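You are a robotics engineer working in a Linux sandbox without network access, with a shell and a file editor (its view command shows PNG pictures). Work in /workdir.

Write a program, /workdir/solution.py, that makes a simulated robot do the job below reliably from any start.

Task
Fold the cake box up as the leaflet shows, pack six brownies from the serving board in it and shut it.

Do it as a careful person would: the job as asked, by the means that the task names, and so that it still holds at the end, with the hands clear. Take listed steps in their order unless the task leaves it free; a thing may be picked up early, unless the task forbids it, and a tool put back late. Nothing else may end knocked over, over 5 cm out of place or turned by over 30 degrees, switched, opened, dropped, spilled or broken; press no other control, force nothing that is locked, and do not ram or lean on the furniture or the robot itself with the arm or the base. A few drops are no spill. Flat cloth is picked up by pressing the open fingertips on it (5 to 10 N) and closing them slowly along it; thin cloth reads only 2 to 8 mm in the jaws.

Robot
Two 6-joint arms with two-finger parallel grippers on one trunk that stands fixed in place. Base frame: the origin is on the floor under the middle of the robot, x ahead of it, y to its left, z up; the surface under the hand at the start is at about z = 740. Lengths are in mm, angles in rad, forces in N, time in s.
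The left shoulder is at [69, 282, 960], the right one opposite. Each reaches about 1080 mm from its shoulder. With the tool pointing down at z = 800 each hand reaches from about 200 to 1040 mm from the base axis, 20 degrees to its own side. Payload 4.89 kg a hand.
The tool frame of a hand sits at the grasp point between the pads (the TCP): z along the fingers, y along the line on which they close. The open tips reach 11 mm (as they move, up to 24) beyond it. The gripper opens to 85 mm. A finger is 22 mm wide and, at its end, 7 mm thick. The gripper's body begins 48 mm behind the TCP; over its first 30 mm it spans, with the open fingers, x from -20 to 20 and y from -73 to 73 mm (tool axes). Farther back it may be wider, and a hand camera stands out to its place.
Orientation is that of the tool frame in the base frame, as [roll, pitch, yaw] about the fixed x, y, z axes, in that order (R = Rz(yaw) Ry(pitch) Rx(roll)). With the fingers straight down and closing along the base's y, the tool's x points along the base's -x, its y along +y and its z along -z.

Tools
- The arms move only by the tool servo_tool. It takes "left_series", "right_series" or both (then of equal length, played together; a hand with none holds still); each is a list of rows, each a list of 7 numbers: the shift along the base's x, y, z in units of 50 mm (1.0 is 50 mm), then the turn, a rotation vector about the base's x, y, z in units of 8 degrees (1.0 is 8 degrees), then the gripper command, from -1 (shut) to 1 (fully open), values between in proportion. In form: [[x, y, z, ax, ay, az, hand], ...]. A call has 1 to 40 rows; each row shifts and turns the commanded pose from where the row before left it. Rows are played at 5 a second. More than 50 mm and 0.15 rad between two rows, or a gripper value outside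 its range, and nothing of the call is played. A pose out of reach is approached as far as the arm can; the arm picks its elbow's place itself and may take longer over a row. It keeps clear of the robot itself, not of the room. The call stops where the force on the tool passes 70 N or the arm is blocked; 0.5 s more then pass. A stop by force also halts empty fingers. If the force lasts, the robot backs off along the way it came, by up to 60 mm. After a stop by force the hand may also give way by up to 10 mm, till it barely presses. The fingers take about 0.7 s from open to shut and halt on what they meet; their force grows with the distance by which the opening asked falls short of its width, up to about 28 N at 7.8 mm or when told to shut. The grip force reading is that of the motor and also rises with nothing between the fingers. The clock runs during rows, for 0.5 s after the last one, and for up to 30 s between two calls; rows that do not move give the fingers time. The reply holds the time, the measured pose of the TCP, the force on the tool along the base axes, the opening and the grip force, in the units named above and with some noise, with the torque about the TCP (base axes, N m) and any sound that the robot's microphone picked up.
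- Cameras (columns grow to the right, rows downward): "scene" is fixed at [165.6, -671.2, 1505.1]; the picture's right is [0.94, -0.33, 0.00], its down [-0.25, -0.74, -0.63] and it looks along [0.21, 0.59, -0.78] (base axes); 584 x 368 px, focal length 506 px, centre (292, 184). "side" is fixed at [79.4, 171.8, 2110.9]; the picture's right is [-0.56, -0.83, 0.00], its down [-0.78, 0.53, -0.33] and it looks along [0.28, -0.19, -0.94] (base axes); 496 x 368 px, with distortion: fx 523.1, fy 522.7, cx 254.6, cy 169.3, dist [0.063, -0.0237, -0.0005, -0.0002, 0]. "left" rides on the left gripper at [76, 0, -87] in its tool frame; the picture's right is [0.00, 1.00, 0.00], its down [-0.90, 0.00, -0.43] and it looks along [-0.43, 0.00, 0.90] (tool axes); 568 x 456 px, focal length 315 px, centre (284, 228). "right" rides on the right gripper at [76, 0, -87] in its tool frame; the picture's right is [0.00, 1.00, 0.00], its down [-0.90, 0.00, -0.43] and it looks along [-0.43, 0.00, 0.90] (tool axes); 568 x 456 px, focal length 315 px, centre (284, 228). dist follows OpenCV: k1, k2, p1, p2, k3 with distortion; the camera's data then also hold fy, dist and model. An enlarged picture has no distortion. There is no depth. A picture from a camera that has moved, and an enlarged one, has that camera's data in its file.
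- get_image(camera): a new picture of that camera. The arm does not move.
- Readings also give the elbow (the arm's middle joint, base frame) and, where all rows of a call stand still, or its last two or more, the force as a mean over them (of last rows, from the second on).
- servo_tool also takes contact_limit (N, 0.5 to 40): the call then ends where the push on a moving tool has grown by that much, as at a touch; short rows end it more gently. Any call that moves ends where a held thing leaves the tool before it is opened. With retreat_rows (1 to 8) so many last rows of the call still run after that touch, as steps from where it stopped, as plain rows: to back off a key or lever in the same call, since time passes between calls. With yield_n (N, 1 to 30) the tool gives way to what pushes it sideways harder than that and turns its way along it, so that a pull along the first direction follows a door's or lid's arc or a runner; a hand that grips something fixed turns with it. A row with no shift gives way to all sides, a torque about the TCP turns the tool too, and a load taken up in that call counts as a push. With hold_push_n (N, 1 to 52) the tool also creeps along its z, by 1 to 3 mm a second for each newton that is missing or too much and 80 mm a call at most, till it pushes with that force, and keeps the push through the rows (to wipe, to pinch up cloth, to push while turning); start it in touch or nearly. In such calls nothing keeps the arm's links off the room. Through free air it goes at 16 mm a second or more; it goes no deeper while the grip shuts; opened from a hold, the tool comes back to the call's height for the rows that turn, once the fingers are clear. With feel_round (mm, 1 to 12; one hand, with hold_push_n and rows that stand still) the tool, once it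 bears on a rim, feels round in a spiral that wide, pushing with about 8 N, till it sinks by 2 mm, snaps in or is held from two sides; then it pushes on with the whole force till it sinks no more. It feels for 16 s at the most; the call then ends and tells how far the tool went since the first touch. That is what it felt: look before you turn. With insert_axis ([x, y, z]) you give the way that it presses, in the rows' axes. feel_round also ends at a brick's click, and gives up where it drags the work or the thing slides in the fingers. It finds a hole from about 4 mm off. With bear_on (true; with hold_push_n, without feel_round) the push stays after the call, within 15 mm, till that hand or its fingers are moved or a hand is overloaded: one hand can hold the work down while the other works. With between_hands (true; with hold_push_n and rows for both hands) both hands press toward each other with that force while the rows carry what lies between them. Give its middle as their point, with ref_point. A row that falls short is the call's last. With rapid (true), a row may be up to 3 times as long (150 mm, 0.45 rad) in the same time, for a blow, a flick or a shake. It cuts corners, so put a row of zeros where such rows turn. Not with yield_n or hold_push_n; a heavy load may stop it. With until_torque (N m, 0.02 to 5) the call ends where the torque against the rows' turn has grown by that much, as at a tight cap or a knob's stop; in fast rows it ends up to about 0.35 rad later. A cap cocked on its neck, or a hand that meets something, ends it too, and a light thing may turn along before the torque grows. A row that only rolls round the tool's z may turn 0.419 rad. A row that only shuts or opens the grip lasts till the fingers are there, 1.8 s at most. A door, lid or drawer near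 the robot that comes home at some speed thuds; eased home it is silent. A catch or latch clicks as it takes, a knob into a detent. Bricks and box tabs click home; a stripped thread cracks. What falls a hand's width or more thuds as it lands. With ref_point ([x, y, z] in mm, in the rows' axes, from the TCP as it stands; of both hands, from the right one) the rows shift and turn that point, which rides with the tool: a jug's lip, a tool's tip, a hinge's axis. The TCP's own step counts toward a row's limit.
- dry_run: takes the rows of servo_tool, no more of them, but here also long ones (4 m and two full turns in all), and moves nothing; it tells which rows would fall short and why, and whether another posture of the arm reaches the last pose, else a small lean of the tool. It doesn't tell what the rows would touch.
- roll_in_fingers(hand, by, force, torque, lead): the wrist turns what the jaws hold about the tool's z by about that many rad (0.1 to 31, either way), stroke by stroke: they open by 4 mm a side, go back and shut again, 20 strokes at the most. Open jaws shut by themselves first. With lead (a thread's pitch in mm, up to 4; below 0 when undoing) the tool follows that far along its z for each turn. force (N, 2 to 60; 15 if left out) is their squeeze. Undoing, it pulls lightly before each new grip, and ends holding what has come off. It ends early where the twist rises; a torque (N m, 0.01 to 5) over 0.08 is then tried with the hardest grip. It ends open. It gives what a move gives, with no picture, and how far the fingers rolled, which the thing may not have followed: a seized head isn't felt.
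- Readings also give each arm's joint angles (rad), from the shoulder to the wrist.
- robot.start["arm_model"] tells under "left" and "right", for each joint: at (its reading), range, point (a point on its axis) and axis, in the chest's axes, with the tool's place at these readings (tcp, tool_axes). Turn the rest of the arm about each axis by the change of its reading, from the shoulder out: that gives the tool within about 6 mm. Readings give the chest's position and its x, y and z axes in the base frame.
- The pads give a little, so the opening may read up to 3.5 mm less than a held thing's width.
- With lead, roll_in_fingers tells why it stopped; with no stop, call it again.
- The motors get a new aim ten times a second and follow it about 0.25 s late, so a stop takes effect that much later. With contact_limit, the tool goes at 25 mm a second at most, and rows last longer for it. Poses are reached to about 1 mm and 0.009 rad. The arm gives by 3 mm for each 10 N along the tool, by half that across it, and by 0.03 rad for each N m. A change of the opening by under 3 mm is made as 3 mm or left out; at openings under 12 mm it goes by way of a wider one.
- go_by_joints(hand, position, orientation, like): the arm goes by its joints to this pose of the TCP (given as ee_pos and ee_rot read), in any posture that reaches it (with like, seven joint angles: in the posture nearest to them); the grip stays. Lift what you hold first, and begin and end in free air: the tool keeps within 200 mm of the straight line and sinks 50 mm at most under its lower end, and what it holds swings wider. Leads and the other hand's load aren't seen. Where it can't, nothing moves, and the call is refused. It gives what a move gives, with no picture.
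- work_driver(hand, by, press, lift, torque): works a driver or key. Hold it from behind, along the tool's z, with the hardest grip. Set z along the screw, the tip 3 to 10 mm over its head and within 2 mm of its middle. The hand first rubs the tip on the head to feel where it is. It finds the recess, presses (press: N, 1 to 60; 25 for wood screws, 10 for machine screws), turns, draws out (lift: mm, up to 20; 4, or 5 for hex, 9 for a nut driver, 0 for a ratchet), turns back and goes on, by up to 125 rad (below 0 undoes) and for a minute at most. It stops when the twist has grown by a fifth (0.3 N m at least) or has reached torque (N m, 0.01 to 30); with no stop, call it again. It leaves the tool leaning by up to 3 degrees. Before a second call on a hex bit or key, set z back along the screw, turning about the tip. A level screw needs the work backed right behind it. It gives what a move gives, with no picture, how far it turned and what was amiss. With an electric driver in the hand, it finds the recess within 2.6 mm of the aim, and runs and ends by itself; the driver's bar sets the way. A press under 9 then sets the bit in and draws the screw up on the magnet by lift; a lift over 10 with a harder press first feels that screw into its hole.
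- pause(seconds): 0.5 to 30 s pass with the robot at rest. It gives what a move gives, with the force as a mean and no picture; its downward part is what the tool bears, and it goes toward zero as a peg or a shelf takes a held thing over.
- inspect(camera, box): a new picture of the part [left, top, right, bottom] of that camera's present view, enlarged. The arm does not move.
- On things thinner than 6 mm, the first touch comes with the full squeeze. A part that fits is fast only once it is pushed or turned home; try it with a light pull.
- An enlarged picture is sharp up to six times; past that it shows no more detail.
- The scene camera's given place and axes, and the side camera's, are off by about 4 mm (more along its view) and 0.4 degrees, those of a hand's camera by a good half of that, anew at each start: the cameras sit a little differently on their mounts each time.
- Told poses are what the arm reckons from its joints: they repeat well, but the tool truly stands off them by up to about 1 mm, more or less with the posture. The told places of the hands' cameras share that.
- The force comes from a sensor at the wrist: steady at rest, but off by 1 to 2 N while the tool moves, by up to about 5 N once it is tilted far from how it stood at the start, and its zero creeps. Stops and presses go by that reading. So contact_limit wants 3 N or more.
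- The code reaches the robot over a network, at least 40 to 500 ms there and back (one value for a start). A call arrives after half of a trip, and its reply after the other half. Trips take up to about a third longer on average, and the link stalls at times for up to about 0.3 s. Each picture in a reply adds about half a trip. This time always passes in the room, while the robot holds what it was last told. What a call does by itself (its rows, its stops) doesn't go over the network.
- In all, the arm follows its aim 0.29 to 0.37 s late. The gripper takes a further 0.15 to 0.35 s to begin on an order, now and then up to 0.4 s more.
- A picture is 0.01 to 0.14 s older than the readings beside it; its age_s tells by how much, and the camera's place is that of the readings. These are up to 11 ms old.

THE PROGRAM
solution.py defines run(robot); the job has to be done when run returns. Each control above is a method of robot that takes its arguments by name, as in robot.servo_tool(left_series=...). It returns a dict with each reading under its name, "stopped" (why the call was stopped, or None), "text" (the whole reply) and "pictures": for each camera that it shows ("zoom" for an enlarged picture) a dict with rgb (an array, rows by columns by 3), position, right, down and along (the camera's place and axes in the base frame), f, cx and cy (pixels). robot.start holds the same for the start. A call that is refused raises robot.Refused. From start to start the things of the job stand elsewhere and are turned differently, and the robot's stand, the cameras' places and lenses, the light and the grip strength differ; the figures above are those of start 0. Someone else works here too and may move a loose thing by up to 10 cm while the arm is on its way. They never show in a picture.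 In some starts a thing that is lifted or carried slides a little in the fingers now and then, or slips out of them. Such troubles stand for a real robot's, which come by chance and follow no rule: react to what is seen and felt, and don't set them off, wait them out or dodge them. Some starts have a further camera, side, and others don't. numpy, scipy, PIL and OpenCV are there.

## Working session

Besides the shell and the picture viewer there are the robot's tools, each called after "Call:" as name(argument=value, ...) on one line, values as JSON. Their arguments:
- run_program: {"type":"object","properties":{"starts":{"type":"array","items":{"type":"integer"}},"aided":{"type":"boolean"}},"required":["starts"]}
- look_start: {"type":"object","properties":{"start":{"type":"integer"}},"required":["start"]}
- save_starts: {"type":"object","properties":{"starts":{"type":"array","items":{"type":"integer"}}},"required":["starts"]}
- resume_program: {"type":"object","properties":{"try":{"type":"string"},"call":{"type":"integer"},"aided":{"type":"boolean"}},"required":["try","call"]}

Start 0 reads:
time: 0.0
left_ee_pos: [651.3, 322.1, 1008.4]
left_ee_rot: [-3.14, 0.0, 3.141]
left_contact_force: [0.0, 0.0, 0.0]
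left_moment: [0.0, 0.0, 0.0]
left_gripper_width: 85.3
left_grasp_force: 0.0
left_joint angles: [-0.063, 0.264, 0.0, 1.618, 1.881, 1.569, -0.063]
left_elbow: [171.0, 420.0, 1370.0]
right_ee_pos: [593.0, -197.9, 1034.6]
right_ee_rot: [-3.142, 0.002, 3.142]
right_contact_force: [0.0, 0.0, 0.0]
right_moment: [0.0, 0.0, 0.0]
right_gripper_width: 85.3
right_grasp_force: 0.1
right_joint angles: [0.161, 0.195, 0.0, 1.635, 1.831, 1.571, 0.161]
right_elbow: [140.0, -400.0, 1377.0]
chest position: [0.1, 0.2, 960.0]
chest axes: [[1.0, 0.0, 0.0], [0.0, 1.0, 0.0], [0.0, 0.0, 1.0]]
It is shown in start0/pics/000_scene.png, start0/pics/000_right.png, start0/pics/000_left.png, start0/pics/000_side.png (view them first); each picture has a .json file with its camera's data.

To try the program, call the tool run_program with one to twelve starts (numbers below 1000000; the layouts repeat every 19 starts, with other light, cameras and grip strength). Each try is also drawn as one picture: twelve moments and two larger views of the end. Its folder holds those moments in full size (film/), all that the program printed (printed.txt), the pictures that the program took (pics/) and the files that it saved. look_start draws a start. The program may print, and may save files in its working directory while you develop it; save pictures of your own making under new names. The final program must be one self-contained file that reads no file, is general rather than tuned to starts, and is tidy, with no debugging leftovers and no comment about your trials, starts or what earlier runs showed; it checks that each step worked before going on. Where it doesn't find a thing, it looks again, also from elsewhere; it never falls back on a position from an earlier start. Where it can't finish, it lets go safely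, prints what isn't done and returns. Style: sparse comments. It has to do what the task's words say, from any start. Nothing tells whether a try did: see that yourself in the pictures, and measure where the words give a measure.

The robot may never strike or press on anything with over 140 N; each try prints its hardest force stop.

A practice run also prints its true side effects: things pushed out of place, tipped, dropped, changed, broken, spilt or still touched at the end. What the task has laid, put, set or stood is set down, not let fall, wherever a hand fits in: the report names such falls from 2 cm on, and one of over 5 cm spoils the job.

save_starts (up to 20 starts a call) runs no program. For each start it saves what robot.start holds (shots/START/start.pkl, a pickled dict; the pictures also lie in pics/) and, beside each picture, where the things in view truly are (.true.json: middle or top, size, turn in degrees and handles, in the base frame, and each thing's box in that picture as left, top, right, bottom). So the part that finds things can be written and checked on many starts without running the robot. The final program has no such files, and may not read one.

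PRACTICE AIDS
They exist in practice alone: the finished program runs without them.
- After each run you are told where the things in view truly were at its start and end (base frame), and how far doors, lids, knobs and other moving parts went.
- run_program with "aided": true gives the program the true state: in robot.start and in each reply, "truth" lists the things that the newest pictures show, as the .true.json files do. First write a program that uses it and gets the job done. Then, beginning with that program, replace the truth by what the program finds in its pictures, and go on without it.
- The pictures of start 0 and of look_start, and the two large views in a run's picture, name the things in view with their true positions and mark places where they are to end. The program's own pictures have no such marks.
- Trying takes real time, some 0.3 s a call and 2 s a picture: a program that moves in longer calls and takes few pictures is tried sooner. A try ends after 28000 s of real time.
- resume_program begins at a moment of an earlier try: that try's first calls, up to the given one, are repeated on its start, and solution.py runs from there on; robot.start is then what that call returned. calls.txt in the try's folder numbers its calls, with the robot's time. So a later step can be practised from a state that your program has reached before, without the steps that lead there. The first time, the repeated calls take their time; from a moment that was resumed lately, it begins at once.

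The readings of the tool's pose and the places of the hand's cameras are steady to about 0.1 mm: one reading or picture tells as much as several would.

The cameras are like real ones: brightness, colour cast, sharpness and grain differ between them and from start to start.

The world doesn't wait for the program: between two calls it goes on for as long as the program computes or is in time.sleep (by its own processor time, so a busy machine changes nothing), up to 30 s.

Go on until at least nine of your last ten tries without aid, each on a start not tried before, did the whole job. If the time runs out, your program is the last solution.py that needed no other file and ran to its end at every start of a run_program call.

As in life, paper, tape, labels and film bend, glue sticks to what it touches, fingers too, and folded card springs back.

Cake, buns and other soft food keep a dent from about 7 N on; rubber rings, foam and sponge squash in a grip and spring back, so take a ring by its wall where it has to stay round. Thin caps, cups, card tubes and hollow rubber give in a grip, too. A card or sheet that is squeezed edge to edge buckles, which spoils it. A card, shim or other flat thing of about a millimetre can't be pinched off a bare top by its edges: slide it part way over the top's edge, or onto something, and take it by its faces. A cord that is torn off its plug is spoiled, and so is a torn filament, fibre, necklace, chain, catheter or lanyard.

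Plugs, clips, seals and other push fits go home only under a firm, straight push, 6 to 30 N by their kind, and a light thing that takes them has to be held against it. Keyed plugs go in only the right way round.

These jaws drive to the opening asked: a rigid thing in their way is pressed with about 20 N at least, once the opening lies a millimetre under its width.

```bash
cd /workdir; ls -laR . | head -50; cat start0/pics/*.json; nproc; free -g; python3 -V
```

```text
.:
total 16
drwxr-xr-x  4 agent agent 4096 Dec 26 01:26 .
drwxr-xr-x 22 root  root  4096 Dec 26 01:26 ..
drwxr-xr-x  2 agent agent 4096 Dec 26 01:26 pics
drwxr-xr-x  3 agent agent 4096 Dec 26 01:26 start0

./pics:
total 8
drwxr-xr-x 2 agent agent 4096 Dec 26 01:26 .
drwxr-xr-x 4 agent agent 4096 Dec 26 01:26 ..

./start0:
total 12
drwxr-xr-x 3 agent agent 4096 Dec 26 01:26 .
drwxr-xr-x 4 agent agent 4096 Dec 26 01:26 ..
drwxr-xr-x 2 agent agent 4096 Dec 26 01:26 pics

./start0/pics:
total 1312
drwxr-xr-x 2 agent agent   4096 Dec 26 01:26 .
drwxr-xr-x 3 agent agent   4096 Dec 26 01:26 ..
-rw-r--r-- 1 agent agent    192 Jan  1  1970 000_left.json
-rw-r--r-- 1 agent agent 389318 Jan  1  1970 000_left.png
-rw-r--r-- 1 agent agent    196 Jan  1  1970 000_right.json
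-rw-r--r-- 1 agent agent 309508 Jan  1  1970 000_right.png
-rw-r--r-- 1 agent agent    196 Jan  1  1970 000_scene.json
-rw-r--r-- 1 agent agent 355102 Jan  1  1970 000_scene.png
-rw-r--r-- 1 agent agent    274 Jan  1  1970 000_side.json
-rw-r--r-- 1 agent agent 257051 Jan  1  1970 000_side.png
{"position": [575.0, 322.1, 1095.7], "right": [0.0011, 1.0, -0.0021], "down": [0.9029, -0.0, 0.4299], "along": [0.4299, -0.0024, -0.9029], "f": 315.0, "cx": 284.0, "cy": 228.0, "age_s": 0.046}{"position": [517.4, -197.4, 1121.4], "right": [0.0012, 1.0, -0.0011], "down": [0.9023, -0.0007, 0.4309], "along": [0.4309, -0.0015, -0.9023], "f": 315.0, "cx": 284.0, "cy": 228.0, "age_s": 0.027}{"position": [165.6, -671.2, 1505.1], "right": [0.9449, -0.3274, 0.0], "down": [-0.2549, -0.7357, -0.6275], "along": [0.2054, 0.593, -0.7786], "f": 505.5, "cx": 292.0, "cy": 184.0, "age_s": 0.035}{"position": [79.4, 171.8, 2110.9], "right": [-0.5624, -0.8269, 0.0], "down": [-0.7797, 0.5303, -0.3329], "along": [0.2753, -0.1872, -0.943], "f": 523.1, "cx": 254.6, "cy": 169.3, "fy": 522.7, "dist": [0.063, -0.0237, -0.0005, -0.0002, 0], "model": "radial", "age_s": 0.028}2
               total        used        free      shared  buff/cache   available
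Mem:               3           0           3           0           0           3
Swap:              0           0           0
Python 3.13.15
```

View /workdir/start0/pics/000_scene.png

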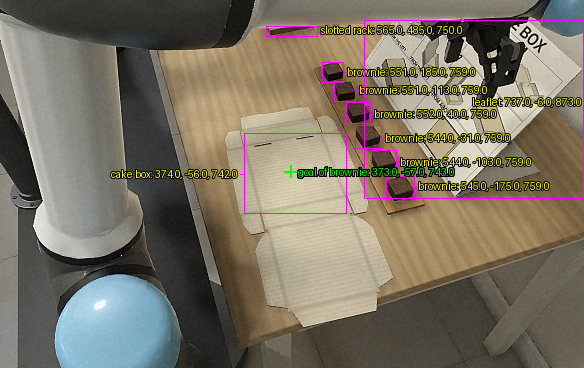

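View /workdir/start0/pics/000_side.png

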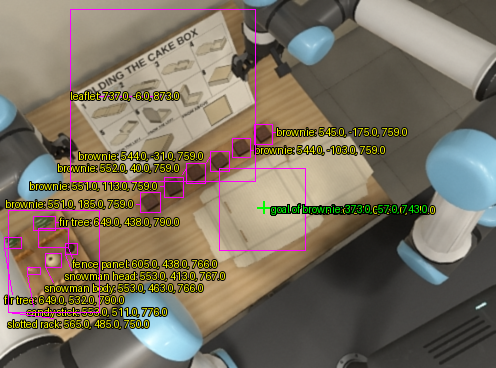

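View /workdir/start0/pics/000_left.png

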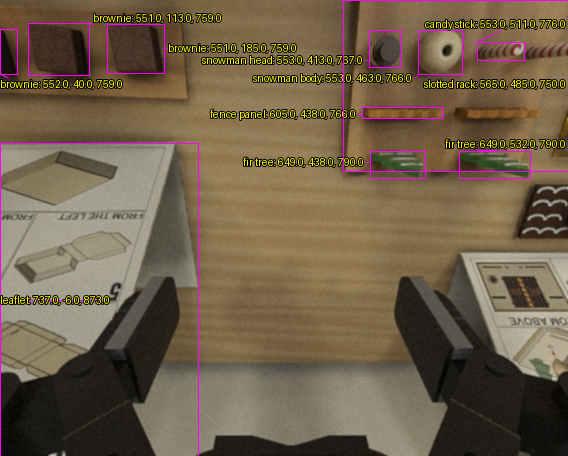

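View /workdir/start0/pics/000_right.png

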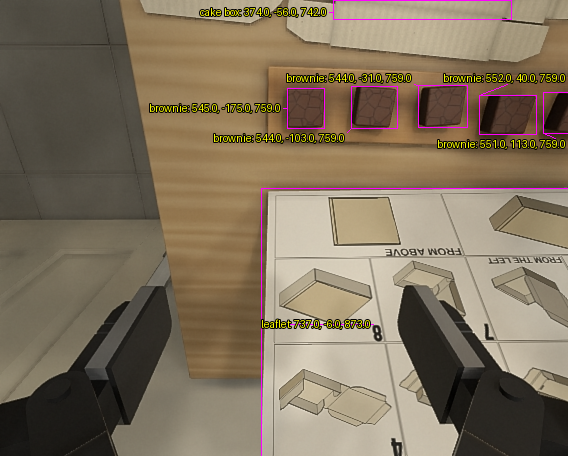

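Call:
save_starts(starts=[0,1,2,3,4,5,6,7,8,9,10,11,12,13,14,15,16,17,18])

```text
shots/0: start.pkl, pics/000_scene.true.json, pics/000_right.true.json, pics/000_left.true.json, pics/000_side.true.json
shots/1: start.pkl, pics/000_scene.true.json, pics/000_right.true.json, pics/000_left.true.json, pics/000_side.true.json
shots/2: start.pkl, pics/000_scene.true.json, pics/000_right.true.json, pics/000_left.true.json, pics/000_side.true.json
shots/3: start.pkl, pics/000_scene.true.json, pics/000_right.true.json, pics/000_left.true.json, pics/000_side.true.json
shots/4: start.pkl, pics/000_scene.true.json, pics/000_right.true.json, pics/000_left.true.json, pics/000_side.true.json
shots/5: start.pkl, pics/000_scene.true.json, pics/000_right.true.json, pics/000_left.true.json, pics/000_side.true.json
shots/6: start.pkl, pics/000_scene.true.json, pics/000_right.true.json, pics/000_left.true.json, pics/000_side.true.json
shots/7: start.pkl, pics/000_scene.true.json, pics/000_right.true.json, pics/000_left.true.json, pics/000_side.true.json
shots/8: start.pkl, pics/000_scene.true.json, pics/000_right.true.json, pics/000_left.true.json, pics/000_side.true.json
shots/9: start.pkl, pics/000_scene.true.json, pics/000_right.true.json, pics/000_left.true.json, pics/000_side.true.json
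shots/10: start.pkl, pics/000_scene.true.json, pics/000_right.true.json, pics/000_left.true.json, pics/000_side.true.json
shots/11: start.pkl, pics/000_scene.true.json, pics/000_right.true.json, pics/000_left.true.json, pics/000_side.true.json
shots/12: start.pkl, pics/000_scene.true.json, pics/000_right.true.json, pics/000_left.true.json, pics/000_side.true.json
shots/13: start.pkl, pics/000_scene.true.json, pics/000_right.true.json, pics/000_left.true.json, pics/000_side.true.json
shots/14: start.pkl, pics/000_scene.true.json, pics/000_right.true.json, pics/000_left.true.json, pics/000_side.true.json
shots/15: start.pkl, pics/000_scene.true.json, pics/000_right.true.json, pics/000_left.true.json, pics/000_side.true.json
shots/16: start.pkl, pics/000_scene.true.json, pics/000_right.true.json, pics/000_left.true.json, pics/000_side.true.json
shots/17: start.pkl, pics/000_scene.true.json, pics/000_right.true.json, pics/000_left.true.json, pics/000_side.true.json
shots/18: start.pkl, pics/000_scene.true.json, pics/000_right.true.json, pics/000_left.true.json, pics/000_side.true.json
```

Call:
look_start(start=1)

```text
time: 0.0
left_ee_pos: [541.5, 145.4, 1051.4]
left_ee_rot: [-3.141, 0.0, 3.14]
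left_contact_force: [0.0, 0.0, 0.0]
left_moment: [0.0, 0.0, 0.0]
left_gripper_width: 85.2
left_grasp_force: 0.1
left_joint angles: [0.274, 0.131, 0.0, 1.665, 1.796, 1.571, 0.272]
left_elbow: [112.1, 398.0, 1380.9]
right_ee_pos: [561.8, -286.0, 1015.0]
right_ee_rot: [-3.142, -0.002, 3.142]
right_contact_force: [0.0, 0.0, 0.0]
right_moment: [0.0, 0.0, 0.0]
right_gripper_width: 85.2
right_grasp_force: 0.1
right_joint angles: [0.0, 0.073, 0.0, 1.827, 1.899, 1.571, 0.0]
right_elbow: [91.0, -412.9, 1384.2]
chest position: [-0.0, -0.1, 960.2]
chest axes: [[1.0, -0.0002, 0.0], [0.0002, 1.0, 0.0], [0.0, 0.0, 1.0]]
pictures: runs/002_start1/pics/000_scene.png, runs/002_start1/pics/000_right.png, runs/002_start1/pics/000_left.png, runs/002_start1/pics/000_side.png
```

```bash
cd /workdir; cat shots/0/pics/000_scene.true.json; echo; cat shots/0/pics/000_side.true.json; echo; python3 -c "
import pickle
d=pickle.load(open('shots/0/start.pkl','rb'))
for k,v in d.items():
    if k!='pictures': print(k, repr(v))
print({k:list(v.keys()) for k,v in d['pictures'].items()})
"; pip list 2>/dev/null
```

```text
{"time_s": 0.0, "things": [{"name": "cake box", "centre": [374.0, -56.0, 742.0], "size": [163.0, 173.0, 3.0], "yaw": 175.0, "tilt": 0, "foot_top_z": [740.0, 743.0], "box": [244, 133, 346, 213]}, {"name": "brownie", "centre": [551.0, 113.0, 759.0], "size": [38.0, 38.0, 22.0], "yaw": -96.0, "tilt": 0, "foot_top_z": [748.0, 770.0], "box": [334, 81, 355, 101]}, {"name": "cake box inside", "top": [373.0, -57.0, 743.0], "size": [136.0, 136.0], "yaw": 175.0}, {"name": "brownie", "centre": [552.0, 40.0, 759.0], "size": [38.0, 38.0, 22.0], "yaw": -91.0, "tilt": 0, "foot_top_z": [748.0, 770.0], "box": [346, 102, 370, 123]}, {"name": "brownie", "centre": [551.0, 185.0, 759.0], "size": [38.0, 38.0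, 22.0], "yaw": -89.0, "tilt": 0, "foot_top_z": [748.0, 770.0], "box": [322, 62, 343, 82]}, {"name": "brownie", "centre": [545.0, -175.0, 759.0], "size": [38.0, 38.0, 22.0], "yaw": -90.0, "tilt": 0, "foot_top_z": [748.0, 770.0], "box": [386, 176, 414, 201]}, {"name": "brownie", "centre": [544.0, -31.0, 759.0], "size": [38.0, 38.0, 22.0], "yaw": -87.0, "tilt": 0, "foot_top_z": [748.0, 770.0], "box": [355, 125, 381, 148]}, {"name": "brownie", "centre": [544.0, -103.0, 759.0], "size": [38.0, 38.0, 22.0], "yaw": -94.0, "tilt": 0, "foot_top_z": [748.0, 770.0], "box": [371, 150, 396, 173]}, {"name": "fir tree", "centre": [649.0, 438.0, 790.0], "size": [50.0, 7.0, 88.0], "yaw": -90.0, "tilt": 0, "foot_top_z": [746.0, 834.0]}, {"name": "fence panel", "centre": [605.0, 438.0, 766.0], "size": [70.0, 7.0, 40.0], "yaw": -90.0, "tilt": 0, "foot_top_z": [746.0, 786.0]}, {"name": "snowman head", "centre": [553.0, 413.0, 767.0], "size": [25.0, 25.0, 41.0], "yaw": -90.0, "tilt": 0, "foot_top_z": [747.0, 788.0]}, {"name": "snowman body", "centre": [553.0, 463.0, 766.0], "size": [35.0, 35.0, 39.0], "yaw": -90.0, "tilt": 0, "foot_top_z": [747.0, 786.0]}, {"name": "fir tree", "centre": [649.0, 532.0, 790.0], "size": [50.0, 7.0, 88.0], "yaw": -90.0, "tilt": 0, "foot_top_z": [746.0, 834.0]}, {"name": "candy stick", "centre": [553.0, 511.0, 776.0], "size": [10.0, 10.0, 60.0], "yaw": -90.0, "tilt": 0, "foot_top_z": [746.0, 806.0]}, {"name": "leaflet", "centre": [737.0, -6.0, 873.0], "size": [420.0, 193.0, 265.0], "yaw": -89.0, "tilt": 0, "foot_top_z": [740.0, 1005.0], "box": [364, 20, 583, 198]}, {"name": "slotted rack", "centre": [565.0, 485.0, 750.0], "size": [190.0, 204.0, 21.0], "yaw": -90.0, "tilt": 0, "foot_top_z": [740.0, 761.0], "box": [266, 26, 317, 36]}]}
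{"time_s": 0.0, "things": [{"name": "cake box", "centre": [374.0, -56.0, 742.0], "size": [163.0, 173.0, 3.0], "yaw": 175.0, "tilt": 0, "foot_top_z": [740.0, 743.0], "box": [219, 168, 305, 250]}, {"name": "brownie", "centre": [551.0, 113.0, 759.0], "size": [38.0, 38.0, 22.0], "yaw": -96.0, "tilt": 0, "foot_top_z": [748.0, 770.0], "box": [164, 177, 183, 197]}, {"name": "cake box inside", "top": [373.0, -57.0, 743.0], "size": [136.0, 136.0], "yaw": 175.0}, {"name": "brownie", "centre": [552.0, 40.0, 759.0], "size": [38.0, 38.0, 22.0], "yaw": -91.0, "tilt": 0, "foot_top_z": [748.0, 770.0], "box": [186, 163, 205, 183]}, {"name": "brownie", "centre": [551.0, 185.0, 759.0], "size": [38.0, 38.0, 22.0], "yaw": -89.0, "tilt": 0, "foot_top_z": [748.0, 770.0], "box": [140, 192, 160, 212]}, {"name": "brownie", "centre": [545.0, -175.0, 759.0], "size": [38.0, 38.0, 22.0], "yaw": -90.0, "tilt": 0, "foot_top_z": [748.0, 770.0], "box": [254, 124, 272, 144]}, {"name": "brownie", "centre": [544.0, -31.0, 759.0], "size": [38.0, 38.0, 22.0], "yaw": -87.0, "tilt": 0, "foot_top_z": [748.0, 770.0], "box": [210, 151, 229, 171]}, {"name": "brownie", "centre": [544.0, -103.0, 759.0], "size": [38.0, 38.0, 22.0], "yaw": -94.0, "tilt": 0, "foot_top_z": [748.0, 770.0], "box": [232, 138, 250, 157]}, {"name": "fir tree", "centre": [649.0, 438.0, 790.0], "size": [50.0, 7.0, 88.0], "yaw": -90.0, "tilt": 0, "foot_top_z": [746.0, 834.0], "box": [33, 216, 55, 230]}, {"name": "fence panel", "centre": [605.0, 438.0, 766.0], "size": [70.0, 7.0, 40.0], "yaw": -90.0, "tilt": 0, "foot_top_z": [746.0, 786.0], "box": [38, 228, 68, 247]}, {"name": "snowman head", "centre": [553.0, 413.0, 767.0], "size": [25.0, 25.0, 41.0], "yaw": -90.0, "tilt": 0, "foot_top_z": [747.0, 788.0], "box": [65, 243, 77, 254]}, {"name": "snowman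 body", "centre": [553.0, 463.0, 766.0], "size": [35.0, 35.0, 39.0], "yaw": -90.0, "tilt": 0, "foot_top_z": [747.0, 786.0], "box": [45, 253, 61, 267]}, {"name": "fir tree", "centre": [649.0, 532.0, 790.0], "size": [50.0, 7.0, 88.0], "yaw": -90.0, "tilt": 0, "foot_top_z": [746.0, 834.0], "box": [4, 237, 21, 248]}, {"name": "candy stick", "centre": [553.0, 511.0, 776.0], "size": [10.0, 10.0, 60.0], "yaw": -90.0, "tilt": 0, "foot_top_z": [746.0, 806.0], "box": [27, 267, 40, 274]}, {"name": "leaflet", "centre": [737.0, -6.0, 873.0], "size": [420.0, 193.0, 265.0], "yaw": -89.0, "tilt": 0, "foot_top_z": [740.0, 1005.0], "box": [70, 9, 255, 181]}, {"name": "slotted rack", "centre": [565.0, 485.0, 750.0], "size": [190.0, 204.0, 21.0], "yaw": -90.0, "tilt": 0, "foot_top_z": [740.0, 761.0], "box": [8, 210, 99, 312]}]}
stopped None
text 'time: 0.0\nleft_ee_pos: [651.3, 322.1, 1008.4]\nleft_ee_rot: [-3.14, 0.0, 3.141]\nleft_contact_force: [0.0, 0.0, 0.0]\nleft_moment: [0.0, 0.0, 0.0]\nleft_gripper_width: 85.3\nleft_grasp_force: 0.0\nleft_joint angles: [-0.063, 0.264, 0.0, 1.618, 1.881, 1.569, -0.063]\nleft_elbow: [171.0, 420.0, 1370.0]\nright_ee_pos: [593.0, -197.9, 1034.6]\nright_ee_rot: [-3.142, 0.002, 3.142]\nright_contact_force: [0.0, 0.0, 0.0]\nright_moment: [0.0, 0.0, 0.0]\nright_gripper_width: 85.3\nright_grasp_force: 0.1\nright_joint angles: [0.161, 0.195, 0.0, 1.635, 1.831, 1.571, 0.161]\nright_elbow: [140.0, -400.0, 1377.0]\nchest position: [0.1, 0.2, 960.0]\nchest axes: [[1.0, 0.0, 0.0], [0.0, 1.0, 0.0], [0.0, 0.0, 1.0]]'
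time 0.0
left_ee_pos [651.3, 322.1, 1008.4]
left_ee_rot [-3.14, 0.0, 3.141]
left_contact_force [0.0, 0.0, 0.0]
left_moment [0.0, 0.0, 0.0]
left_gripper_width 85.3
left_grasp_force 0.0
left_joint angles [-0.063, 0.264, 0.0, 1.618, 1.881, 1.569, -0.063]
left_elbow [171.0, 420.0, 1370.0]
right_ee_pos [593.0, -197.9, 1034.6]
right_ee_rot [-3.142, 0.002, 3.142]
right_contact_force [0.0, 0.0, 0.0]
right_moment [0.0, 0.0, 0.0]
right_gripper_width 85.3
right_grasp_force 0.1
right_joint angles [0.161, 0.195, 0.0, 1.635, 1.831, 1.571, 0.161]
right_elbow [140.0, -400.0, 1377.0]
chest position [0.1, 0.2, 960.0]
chest axes [[1.0, 0.0, 0.0], [0.0, 1.0, 0.0], [0.0, 0.0, 1.0]]
arm_model {'left': {'at': [-0.06213, 0.26354, 0.0, 1.61809, 1.88199, 1.56957, -0.06266], 'range': [[-2.96706, 2.96706], [-1.65806, 1.95477], [0.0, 0.0], [0.03491, 2.86234], [-1.15192, 4.76475], [-2.96706, 2.96706], [-3.05433, 3.05433]], 'point': [[60.0, 420.0, 0.0], [68.6, 282.3, 0.0], [68.6, 282.3, 0.0], [170.9, 419.9, 410.3], [543.4, 443.0, 290.4], [551.3, 316.3, 290.4], [651.1, 322.4, 190.5]], 'axis': [[0.0, 0.0, -1.0], [-0.0621, 0.9981, 0.0], [0.0, 0.0, 0.0], [-0.0621, 0.9981, 0.0], [0.0621, -0.9981, 0.0], [0.9981, 0.0621, 0.0003], [-0.0004, 0.0012, 1.0]], 'slides': [False, False, False, False, False, False, False], 'tcp': [651.2, 322.2, 48.4], 'tool_axes': [[-1.0, 0.0005, -0.0004], [0.0005, 1.0, -0.0012], [0.0004, -0.0012, -1.0]]}, 'right': {'at': [0.16057, 0.19478, 0.0, 1.63502, 1.83137, 1.57132, 0.16144], 'range': [[-2.96706, 2.96706], [-1.65806, 1.95477], [0.0, 0.0], [0.03491, 2.86234], [-1.15192, 4.76475], [-2.96706, 2.96706], [-3.05433, 3.05433]], 'point': [[60.0, -420.0, 0.0], [37.9, -283.8, 0.0], [37.9, -283.8, 0.0], [140.1, -399.9, 417.0], [514.2, -339.3, 316.6], [493.9, -214.0, 316.6], [592.7, -198.0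, 216.7]], 'axis': [[0.0, 0.0, 1.0], [-0.1599, 0.9871, 0.0], [0.0, 0.0, 0.0], [-0.1599, 0.9871, 0.0], [0.1599, -0.9871, 0.0], [-0.9871, -0.1599, -0.0017], [0.0017, -0.0002, -1.0]], 'slides': [False, False, False, False, False, False, False], 'tcp': [593.0, -198.0, 74.7], 'tool_axes': [[-1.0, 0.0008, -0.0017], [0.0008, 1.0, -0.0002], [0.0017, -0.0002, -1.0]]}}
{'scene': ['position', 'right', 'down', 'along', 'f', 'cx', 'cy', 'age_s', 'rgb'], 'right': ['position', 'right', 'down', 'along', 'f', 'cx', 'cy', 'age_s', 'rgb'], 'left': ['position', 'right', 'down', 'along', 'f', 'cx', 'cy', 'age_s', 'rgb'], 'side': ['position', 'right', 'down', 'along', 'f', 'cx', 'cy', 'fy', 'dist', 'model', 'age_s', 'rgb']}
```

```bash
cd /workdir; python3 -c "
import pickle,cv2,numpy as np,json
for cam in ['scene','side']:
  ims=[]
  for s in range(20):
    if s<19:
        d=pickle.load(open(f'shots/{s}/start.pkl','rb'))
        im=d['pictures'][cam]['rgb'].copy()
        im=cv2.resize(im,(480,int(480*im.shape[0]/im.shape[1])),interpolation=cv2.INTER_AREA)
        cv2.putText(im,str(s),(5,25),0,0.8,(255,0,0),2)
    else: im=ims[0]*0
    ims.append(cv2.resize(im,(480,302 if cam=='scene' else 356)))
  M=np.vstack([np.hstack(ims[i*4:i*4+4]) for i in range(5)])
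  cv2.imwrite(f'/tmp/{cam}.png',M[:,:,::-1])
for s in range(19):
    t={}
    print('---',s)
    for cam in ['scene','side','left','right']:
        j=json.load(open(f'shots/{s}/pics/000_{cam}.true.json'))
        L=j if isinstance(j,list) else j.get('things',j)
        for o in L:
            t[json.dumps({k:v for k,v in o.items() if k not in ('box',)})]=1
    for k in t:
        if 'cake box' in k or 'board' in k or 'leaflet' in k: print(k)
" | head -100
```

```text
--- 0
{"name": "cake box", "centre": [374.0, -56.0, 742.0], "size": [163.0, 173.0, 3.0], "yaw": 175.0, "tilt": 0, "foot_top_z": [740.0, 743.0]}
{"name": "cake box inside", "top": [373.0, -57.0, 743.0], "size": [136.0, 136.0], "yaw": 175.0}
{"name": "leaflet", "centre": [737.0, -6.0, 873.0], "size": [420.0, 193.0, 265.0], "yaw": -89.0, "tilt": 0, "foot_top_z": [740.0, 1005.0]}
--- 1
{"name": "cake box", "centre": [567.0, 21.0, 742.0], "size": [163.0, 173.0, 3.0], "yaw": -50.0, "tilt": 0, "foot_top_z": [740.0, 743.0]}
{"name": "cake box inside", "top": [569.0, 22.0, 743.0], "size": [136.0, 136.0], "yaw": -50.0}
{"name": "cake box left back ear", "centre": [584.0, 166.0, 742.0], "handles": [[602.0, 170.0, 742.0]], "moves": "turns", "axis": [0.64, -0.77, 0.0], "pivot": [567.0, 152.0, 742.0], "now": 0.0, "shut_open": [90.0, 0.0]}
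{"name": "cake box left side", "centre": [503.0, 99.0, 742.0], "moves": "turns", "axis": [0.77, 0.64, 0.0], "pivot": [515.0, 84.0, 742.0], "now": -0.0, "shut_open": [90.0, 0.0]}
{"name": "cake box right front ear", "centre": [549.0, -125.0, 742.0], "handles": [[532.0, -134.0, 742.0]], "moves": "turns", "axis": [-0.64, 0.77, 0.0], "pivot": [568.0, -111.0, 742.0], "now": -0.0, "shut_open": [90.0, 0.0]}
{"name": "leaflet", "centre": [820.0, -332.0, 873.0], "size": [420.0, 193.0, 265.0], "yaw": -131.0, "tilt": 0, "foot_top_z": [740.0, 1005.0]}
{"name": "cake box back wall", "centre": [649.0, 89.0, 742.0], "moves": "turns", "axis": [0.64, -0.77, 0.0], "pivot": [634.0, 76.0, 742.0], "now": -0.1, "shut_open": [90.0, 0.0]}
{"name": "cake box left lid wing", "centre": [670.0, 225.0, 741.0], "handles": [[672.0, 237.0, 741.0]], "moves": "turns", "axis": [0.77, 0.64, 0.0], "pivot": [678.0, 212.0, 741.0], "now": 0.0, "shut_open": [90.0, 0.0]}
{"name": "cake box left front ear", "centre": [420.0, 30.0, 742.0], "handles": [[411.0, 12.0, 742.0]], "moves": "turns", "axis": [-0.64, 0.77, 0.0], "pivot": [438.0, 46.0, 742.0], "now": -0.0, "shut_open": [90.0, 0.0]}
{"name": "cake box lid", "centre": [727.0, 153.0, 741.0], "moves": "turns", "axis": [0.64, -0.77, 0.0], "pivot": [664.0, 101.0, 741.0], "now": 0.1, "shut_open": [90.0, 0.0]}
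--- 2
{"name": "cake box", "centre": [568.0, 36.0, 741.0], "size": [163.0, 173.0, 3.0], "yaw": 102.0, "tilt": 0, "foot_top_z": [740.0, 743.0]}
{"name": "cake box inside", "top": [566.0, 36.0, 743.0], "size": [136.0, 136.0], "yaw": 102.0}
{"name": "cake box right front ear", "centre": [652.0, 157.0, 741.0], "handles": [[671.0, 157.0, 741.0]], "moves": "turns", "axis": [0.2, -0.98, 0.0], "pivot": [628.0, 153.0, 741.0], "now": 0.0, "shut_open": [90.0, 0.0]}
{"name": "cake box right side", "centre": [547.0, 136.0, 741.0], "moves": "turns", "axis": [0.98, 0.2, 0.0], "pivot": [551.0, 116.0, 741.0], "now": 0.0, "shut_open": [90.0, 0.0]}
{"name": "cake box front wall", "centre": [672.0, 58.0, 741.0], "moves": "turns", "axis": [0.2, -0.98, 0.0], "pivot": [653.0, 54.0, 741.0], "now": -0.0, "shut_open": [90.0, 0.0]}
{"name": "cake box wall top", "centre": [694.0, 63.0, 741.0], "moves": "turns", "axis": [0.2, -0.98, 0.0], "pivot": [691.0, 62.0, 741.0], "now": -0.0, "shut_open": [90.0, 0.0]}
{"name": "cake box inner wall", "centre": [716.0, 67.0, 741.0], "handles": [[727.0, 70.0, 741.0]], "moves": "turns", "axis": [0.2, -0.98, 0.0], "pivot": [697.0, 63.0, 741.0], "now": -0.0, "shut_open": [90.0, 0.0]}
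{"name": "cake box left side", "centre": [588.0, -63.0, 741.0], "moves": "turns", "axis": [-0.98, -0.2, 0.0], "pivot": [584.0, -43.0, 741.0], "now": 0.0, "shut_open": [90.0, 0.0]}
{"name": "cake box left back ear", "centre": [485.0, -84.0, 741.0], "handles": [[468.0, -79.0, 741.0]], "moves": "turns", "axis": [-0.2, 0.98, 0.0], "pivot": [507.0, -80.0, 741.0], "now": 0.0, "shut_open": [90.0, 0.0]}
{"name": "cake box right back ear", "centre": [444.0, 114.0, 741.0], "handles": [[429.0, 106.0, 741.0]], "moves": "turns", "axis": [-0.2, 0.98, 0.0], "pivot": [466.0, 119.0, 741.0], "now": 0.0, "shut_open": [90.0, 0.0]}
--- 3
{"name": "cake box", "centre": [659.0, 134.0, 741.0], "size": [163.0, 173.0, 3.0], "yaw": 113.0, "tilt": 0, "foot_top_z": [740.0, 743.0]}
{"name": "cake box inside", "top": [658.0, 133.0, 743.0], "size": [136.0, 136.0], "yaw": 113.0}
{"name": "cake box right back ear", "centre": [523.0, 186.0, 741.0], "handles": [[510.0, 176.0, 741.0]], "moves": "turns", "axis": [-0.39, 0.92, 0.0], "pivot": [543.0, 195.0, 741.0], "now": 0.0, "shut_open": [90.0, 0.0]}
{"name": "cake box right side", "centre": [620.0, 227.0, 741.0], "moves": "turns", "axis": [0.92, 0.39, 0.0], "pivot": [628.0, 209.0, 741.0], "now": 0.0, "shut_open": [90.0, 0.0]}
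{"name": "cake box back wall", "centre": [562.0, 93.0, 741.0], "moves": "turns", "axis": [-0.39, 0.92, 0.0], "pivot": [580.0, 100.0, 741.0], "now": -0.0, "shut_open": [90.0, 0.0]}
{"name": "cake box right lid wing", "centre": [430.0, 137.0, 741.0], "handles": [[419.0, 141.0, 741.0]], "moves": "turns", "axis": [0.92, 0.39, 0.0], "pivot": [438.0, 124.0, 741.0], "now": 0.0, "shut_open": [90.0, 0.0]}
{"name": "cake box lid", "centre": [469.0, 53.0, 741.0], "moves": "turns", "axis": [-0.39, 0.92, 0.0], "pivot": [544.0, 85.0, 741.0], "now": 0.0, "shut_open": [90.0, 0.0]}
{"name": "cake box right front ear", "centre": [719.0, 269.0, 741.0], "handles": [[737.0, 272.0, 741.0]], "moves": "turns", "axis": [0.39, -0.92, 0.0], "pivot": [696.0, 260.0, 741.0], "now": 0.0, "shut_open": [90.0, 0.0]}
{"name": "cake box left back ear", "centre": [602.0, 0.0, 741.0], "handles": [[584.0, 1.0, 741.0]], "moves": "turns", "axis": [-0.39, 0.92, 0.0], "pivot": [622.0, 8.0, 741.0], "now": 0.0, "shut_open": [90.0, 0.0]}
{"name": "cake box front wall", "centre": [757.0, 176.0, 741.0], "moves": "turns", "axis": [0.39, -0.92, 0.0], "pivot": [739.0, 168.0, 741.0], "now": -0.0, "shut_open": [90.0, 0.0]}
--- 4
{"name": "cake box", "centre": [506.0, -77.0, 741.0], "size": [163.0, 173.0, 3.0], "yaw": 174.0, "tilt": 0, "foot_top_z": [740.0, 743.0]}
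{"name": "cake box inside", "top": [506.0, -79.0, 743.0], "size": [136.0, 136.0], "yaw": 174.0}
{"name": "cake box left lid wing", "centre": [577.0, -295.0, 741.0], "handles": [[584.0, -304.0, 741.0]], "moves": "turns", "axis": [-0.1, -1.0, 0.0], "pivot": [563.0, -291.0, 741.0], "now": 0.0, "shut_open": [90.0, 0.0]}
{"name": "cake box left back ear", "centre": [596.0, -192.0, 741.0], "handles": [[587.0, -208.0, 741.0]], "moves": "turns", "axis": [-1.0, 0.1, 0.0], "pivot": [599.0, -170.0, 741.0], "now": 0.0, "shut_open": [90.0, 0.0]}
{"name": "cake box lid", "centre": [486.0, -284.0, 741.0], "moves": "turns", "axis": [-1.0, 0.1, 0.0], "pivot": [494.0, -202.0, 741.0], "now": 0.0, "shut_open": [90.0, 0.0]}
{"name": "cake box lid flap", "centre": [476.0, -380.0, 741.0], "handles": [[476.0, -387.0, 741.0]], "moves": "turns", "axis": [-1.0, 0.1, 0.0], "pivot": [478.0, -365.0, 741.0], "now": 0.0, "shut_open": [90.0, 0.0]}
{"name": "cake box back wall", "centre": [496.0, -183.0, 741.0], "moves": "turns", "axis": [-1.0, 0.1, 0.0], "pivot": [498.0, -164.0, 741.0], "now": -0.0, "shut_open": [90.0, 0.0]}
{"name": "cake box left side", "centre": [607.0, -87.0, 741.0], "moves": "turns", "axis": [-0.1, -1.0, 0.0], "pivot": [587.0, -85.0, 741.0], "now": 0.0, "shut_open": [90.0, 0.0]}
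{"name": "cake box right lid wing", "centre": [394.0, -277.0, 741.0], "handles": [[385.0, -285.0, 741.0]], "moves": "turns", "axis": [0.1, 1.0, 0.0], "pivot": [409.0, -276.0, 741.0], "now": 0.0, "shut_open": [90.0, 0.0]}
--- 5
{"name": "cake box", "centre": [694.0, 188.0, 741.0], "size": [163.0, 173.0, 3.0], "yaw": 138.0, "tilt": 0, "foot_top_z": [740.0, 743.0]}
{"name": "cake box inside", "top": [693.0, 186.0, 743.0], "size": [136.0, 136.0], "yaw": 138.0}
{"name": "cake box right side", "centre": [619.0, 256.0, 741.0], "moves": "turns", "axis": [0.68, 0.74, 0.0], "pivot": [634.0, 243.0, 741.0], "now": 0.0, "shut_open": [90.0, 0.0]}
{"name": "cake box right front ear", "centre": [692.0, 335.0, 741.0], "handles": [[707.0, 345.0, 741.0]], "moves": "turns", "axis": [0.74, -0.68, 0.0], "pivot": [675.0, 318.0, 741.0], "now": 0.0, "shut_open": [90.0, 0.0]}
{"name": "cake box front wall", "centre": [766.0, 266.0, 741.0], "moves": "turns", "axis": [0.74, -0.68, 0.0], "pivot": [752.0, 251.0, 741.0], "now": -0.0, "shut_open": [90.0, 0.0]}
{"name": "cake box wall top", "centre": [781.0, 283.0, 741.0], "moves": "turns", "axis": [0.74, -0.68, 0.0], "pivot": [779.0, 280.0, 741.0], "now": 0.0, "shut_open": [90.0, 0.0]}
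{"name": "cake box inner wall", "centre": [796.0, 299.0, 741.0], "handles": [[804.0, 307.0, 741.0]], "moves": "turns", "axis": [0.74, -0.68, 0.0], "pivot": [783.0, 285.0, 741.0], "now": 0.0, "shut_open": [90.0, 0.0]}
{"name": "cake box right back ear", "centre": [548.0, 178.0, 741.0], "handles": [[540.0, 163.0, 741.0]], "moves": "turns", "axis": [-0.74, 0.68, 0.0], "pivot": [563.0, 195.0, 741.0], "now": 0.0, "shut_open": [90.0, 0.0]}
{"name": "cake box back wall", "centre": [622.0, 109.0, 741.0], "moves": "turns", "axis": [-0.74, 0.68, 0.0], "pivot": [635.0, 124.0, 741.0], "now": -0.0, "shut_open": [90.0, 0.0]}
{"name": "cake box lid flap", "centre": [489.0, -36.0, 741.0], "handles": [[483.0, -42.0, 741.0]], "moves": "turns", "axis": [-0.74, 0.68, 0.0], "pivot": [499.0, -25.0, 741.0], "now": 0.0, "shut_open": [90.0, 0.0]}
--- 6
{"name": "cake box", "centre": [414.0, 48.0, 741.0], "size": [163.0, 173.0, 3.0], "yaw": 153.0, "tilt": 0, "foot_top_z": [740.0, 743.0]}
{"name": "cake box inside", "top": [413.0, 46.0, 743.0], "size": [136.0, 136.0], "yaw": 153.0}
{"name": "leaflet", "centre": [850.0, -49.0, 873.0], "size": [420.0, 193.0, 265.0], "yaw": -92.0, "tilt": 0, "foot_top_z": [740.0, 1005.0]}
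{"name": "cake box left back ear", "centre": [457.0, -92.0, 741.0], "handles": [[443.0, -103.0, 741.0]], "moves": "turns", "axis": [-0.89, 0.45, 0.0], "pivot": [468.0, -72.0, 741.0], "now": 0.0, "shut_open": [90.0, 0.0]}
{"name": "serving board", "centre": [652.0, -6.0, 744.0], "size": [440.0, 75.0, 8.0], "yaw": -87.0, "tilt": 0, "foot_top_z": [740.0, 748.0]}
--- 7
{"name": "cake box", "centre": [604.0, 63.0, 742.0], "size": [163.0, 173.0, 3.0], "yaw": -51.0, "tilt": 0, "foot_top_z": [740.0, 743.0]}
{"name": "cake box inside", "top": [606.0, 64.0, 743.0], "size": [136.0, 136.0], "yaw": -51.0}
{"name": "leaflet", "centre": [821.0, -295.0, 873.0], "size": [420.0, 193.0, 265.0], "yaw": -137.0, "tilt": 0, "foot_top_z": [740.0, 1005.0]}
{"name": "cake box left lid wing", "centre": [709.0, 267.0, 741.0], "handles": [[710.0, 279.0, 741.0]], "moves": "turns", "axis": [0.77, 0.63, 0.0], "pivot": [716.0, 254.0, 741.0], "now": 0.0, "shut_open": [90.0, 0.0]}
{"name": "cake box left back ear", "centre": [622.0, 208.0, 742.0], "handles": [[640.0, 212.0, 742.0]], "moves": "turns", "axis": [0.63, -0.77, 0.0], "pivot": [604.0, 194.0, 742.0], "now": 0.0, "shut_open": [90.0, 0.0]}
{"name": "cake box lid", "centre": [765.0, 194.0, 741.0], "moves": "turns", "axis": [0.63, -0.77, 0.0], "pivot": [701.0, 142.0, 741.0], "now": 0.1, "shut_open": [90.0, 0.0]}
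{"name": "cake box back wall", "centre": [687.0, 130.0, 742.0], "moves": "turns", "axis": [0.63, -0.77, 0.0], "pivot": [671.0, 118.0, 742.0], "now": -0.1, "shut_open": [90.0, 0.0]}
{"name": "serving board", "centre": [716.0, -137.0, 744.0], "size": [440.0, 75.0, 8.0], "yaw": -131.0, "tilt": 0, "foot_top_z": [740.0, 748.0]}
{"name": "cake box lid flap", "centre": [839.0, 255.0, 741.0], "handles": [[846.0, 260.0, 741.0]], "moves": "turns", "axis": [0.63, -0.77, 0.0], "pivot": [828.0, 246.0, 741.0], "now": 0.0, "shut_open": [90.0, 0.0]}
{"name": "cake box left side", "centre": [540.0, 141.0, 742.0], "moves": "turns", "axis": [0.77, 0.63, 0.0], "pivot": [553.0, 126.0, 742.0], "now": -0.0, "shut_open": [90.0, 0.0]}
--- 8
{"name": "cake box", "centre": [618.0, 30.0, 741.0], "size": [163.0, 173.0, 3.0], "yaw": 125.0, "tilt": 0, "foot_top_z": [740.0, 743.0]}
{"name": "cake box inside", "top": [616.0, 29.0, 743.0], "size": [136.0, 136.0], "yaw": 125.0}
{"name": "cake box right front ear", "centre": [649.0, 174.0, 741.0], "handles": [[666.0, 181.0, 741.0]], "moves": "turns", "axis": [0.57, -0.82, 0.0], "pivot": [628.0, 161.0, 741.0], "now": 0.0, "shut_open": [90.0, 0.0]}
{"name": "cake box right side", "centre": [560.0, 113.0, 741.0], "moves": "turns", "axis": [0.82, 0.57, 0.0], "pivot": [571.0, 97.0, 741.0], "now": 0.0, "shut_open": [90.0, 0.0]}
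{"name": "cake box front wall", "centre": [705.0, 90.0, 741.0], "moves": "turns", "axis": [0.57, -0.82, 0.0], "pivot": [689.0, 79.0, 741.0], "now": -0.0, "shut_open": [90.0, 0.0]}
{"name": "cake box wall top", "centre": [724.0, 103.0, 741.0], "moves": "turns", "axis": [0.57, -0.82, 0.0], "pivot": [721.0, 101.0, 741.0], "now": 0.0, "shut_open": [90.0, 0.0]}
{"name": "cake box inner wall", "centre": [742.0, 116.0, 741.0], "handles": [[751.0, 122.0, 741.0]], "moves": "turns", "axis": [0.57, -0.82, 0.0], "pivot": [727.0, 105.0, 741.0], "now": 0.0, "shut_open": [90.0, 0.0]}
{"name": "cake box left lid wing", "centre": [497.0, -165.0, 741.0], "handles": [[495.0, -177.0, 741.0]], "moves": "turns", "axis": [-0.82, -0.57, 0.0], "pivot": [490.0, -151.0, 741.0], "now": 0.0, "shut_open": [90.0, 0.0]}
{"name": "cake box right back ear", "centre": [473.0, 53.0, 741.0], "handles": [[462.0, 40.0, 741.0]], "moves": "turns", "axis": [-0.57, 0.82, 0.0], "pivot": [491.0, 66.0, 741.0], "now": 0.0, "shut_open": [90.0, 0.0]}
{"name": "cake box left front ear", "centre": [763.0, 8.0, 741.0], "handles": [[774.0, 25.0, 741.0]], "moves": "turns", "axis": [0.57, -0.82, 0.0], "pivot": [744.0, -7.0, 741.0], "now": 0.0, "shut_open": [90.0, 0.0]}
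--- 9
{"name": "cake box", "centre": [500.0, 1.0, 741.0], "size": [163.0, 173.0, 3.0], "yaw": 141.0, "tilt": 0, "foot_top_z": [740.0, 743.0]}
{"name": "cake box inside", "top": [499.0, 0.0, 743.0], "size": [136.0, 136.0], "yaw": 141.0}
{"name": "leaflet", "centre": [807.0, -335.0, 873.0], "size": [420.0, 193.0, 265.0], "yaw": -140.0, "tilt": 0, "foot_top_z": [740.0, 1005.0]}
{"name": "cake box wall top", "centre": [582.0, 101.0, 741.0], "moves": "turns", "axis": [0.77, -0.63, 0.0], "pivot": [580.0, 99.0, 741.0], "now": 0.0, "shut_open": [90.0, 0.0]}
{"name": "cake box front wall", "centre": [568.0, 84.0, 741.0], "moves": "turns", "axis": [0.77, -0.63, 0.0], "pivot": [555.0, 68.0, 741.0], "now": -0.0, "shut_open": [90.0, 0.0]}
{"name": "cake box inner wall", "centre": [596.0, 119.0, 741.0], "handles": [[603.0, 127.0, 741.0]], "moves": "turns", "axis": [0.77, -0.63, 0.0], "pivot": [584.0, 104.0, 741.0], "now": 0.0, "shut_open": [90.0, 0.0]}
{"name": "cake box right front ear", "centre": [490.0, 148.0, 741.0], "handles": [[505.0, 160.0, 741.0]], "moves": "turns", "axis": [0.77, -0.63, 0.0], "pivot": [474.0, 130.0, 741.0], "now": 0.0, "shut_open": [90.0, 0.0]}
{"name": "cake box right side", "centre": [422.0, 65.0, 741.0], "moves": "turns", "axis": [0.63, 0.77, 0.0], "pivot": [437.0, 53.0, 741.0], "now": 0.0, "shut_open": [90.0, 0.0]}
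{"name": "cake box left front ear", "centre": [646.0, 21.0, 741.0], "handles": [[652.0, 40.0, 741.0]], "moves": "turns", "axis": [0.77, -0.63, 0.0], "pivot": [632.0, 1.0, 741.0], "now": 0.0, "shut_open": [90.0, 0.0]}
{"name": "cake box left side", "centre": [579.0, -63.0, 741.0], "moves": "turns", "axis": [-0.63, -0.77, 0.0], "pivot": [563.0, -50.0, 741.0], "now": 0.0, "shut_open": [90.0, 0.0]}
--- 10
{"name": "cake box", "centre": [617.0, 173.0, 742.0], "size": [163.0, 173.0, 3.0], "yaw": -67.0, "tilt": 0, "foot_top_z": [740.0, 743.0]}
{"name": "cake box inside", "top": [619.0, 173.0, 743.0], "size": [136.0, 136.0], "yaw": -67.0}Traceback (most recent call last):
  File "<string>", line 24, in <module>
    if 'cake box' in k or 'board' in k or 'leaflet' in k: print(k)
                                                          ~~~~~^^^
BrokenPipeError: [Errno 32] Broken pipe
```

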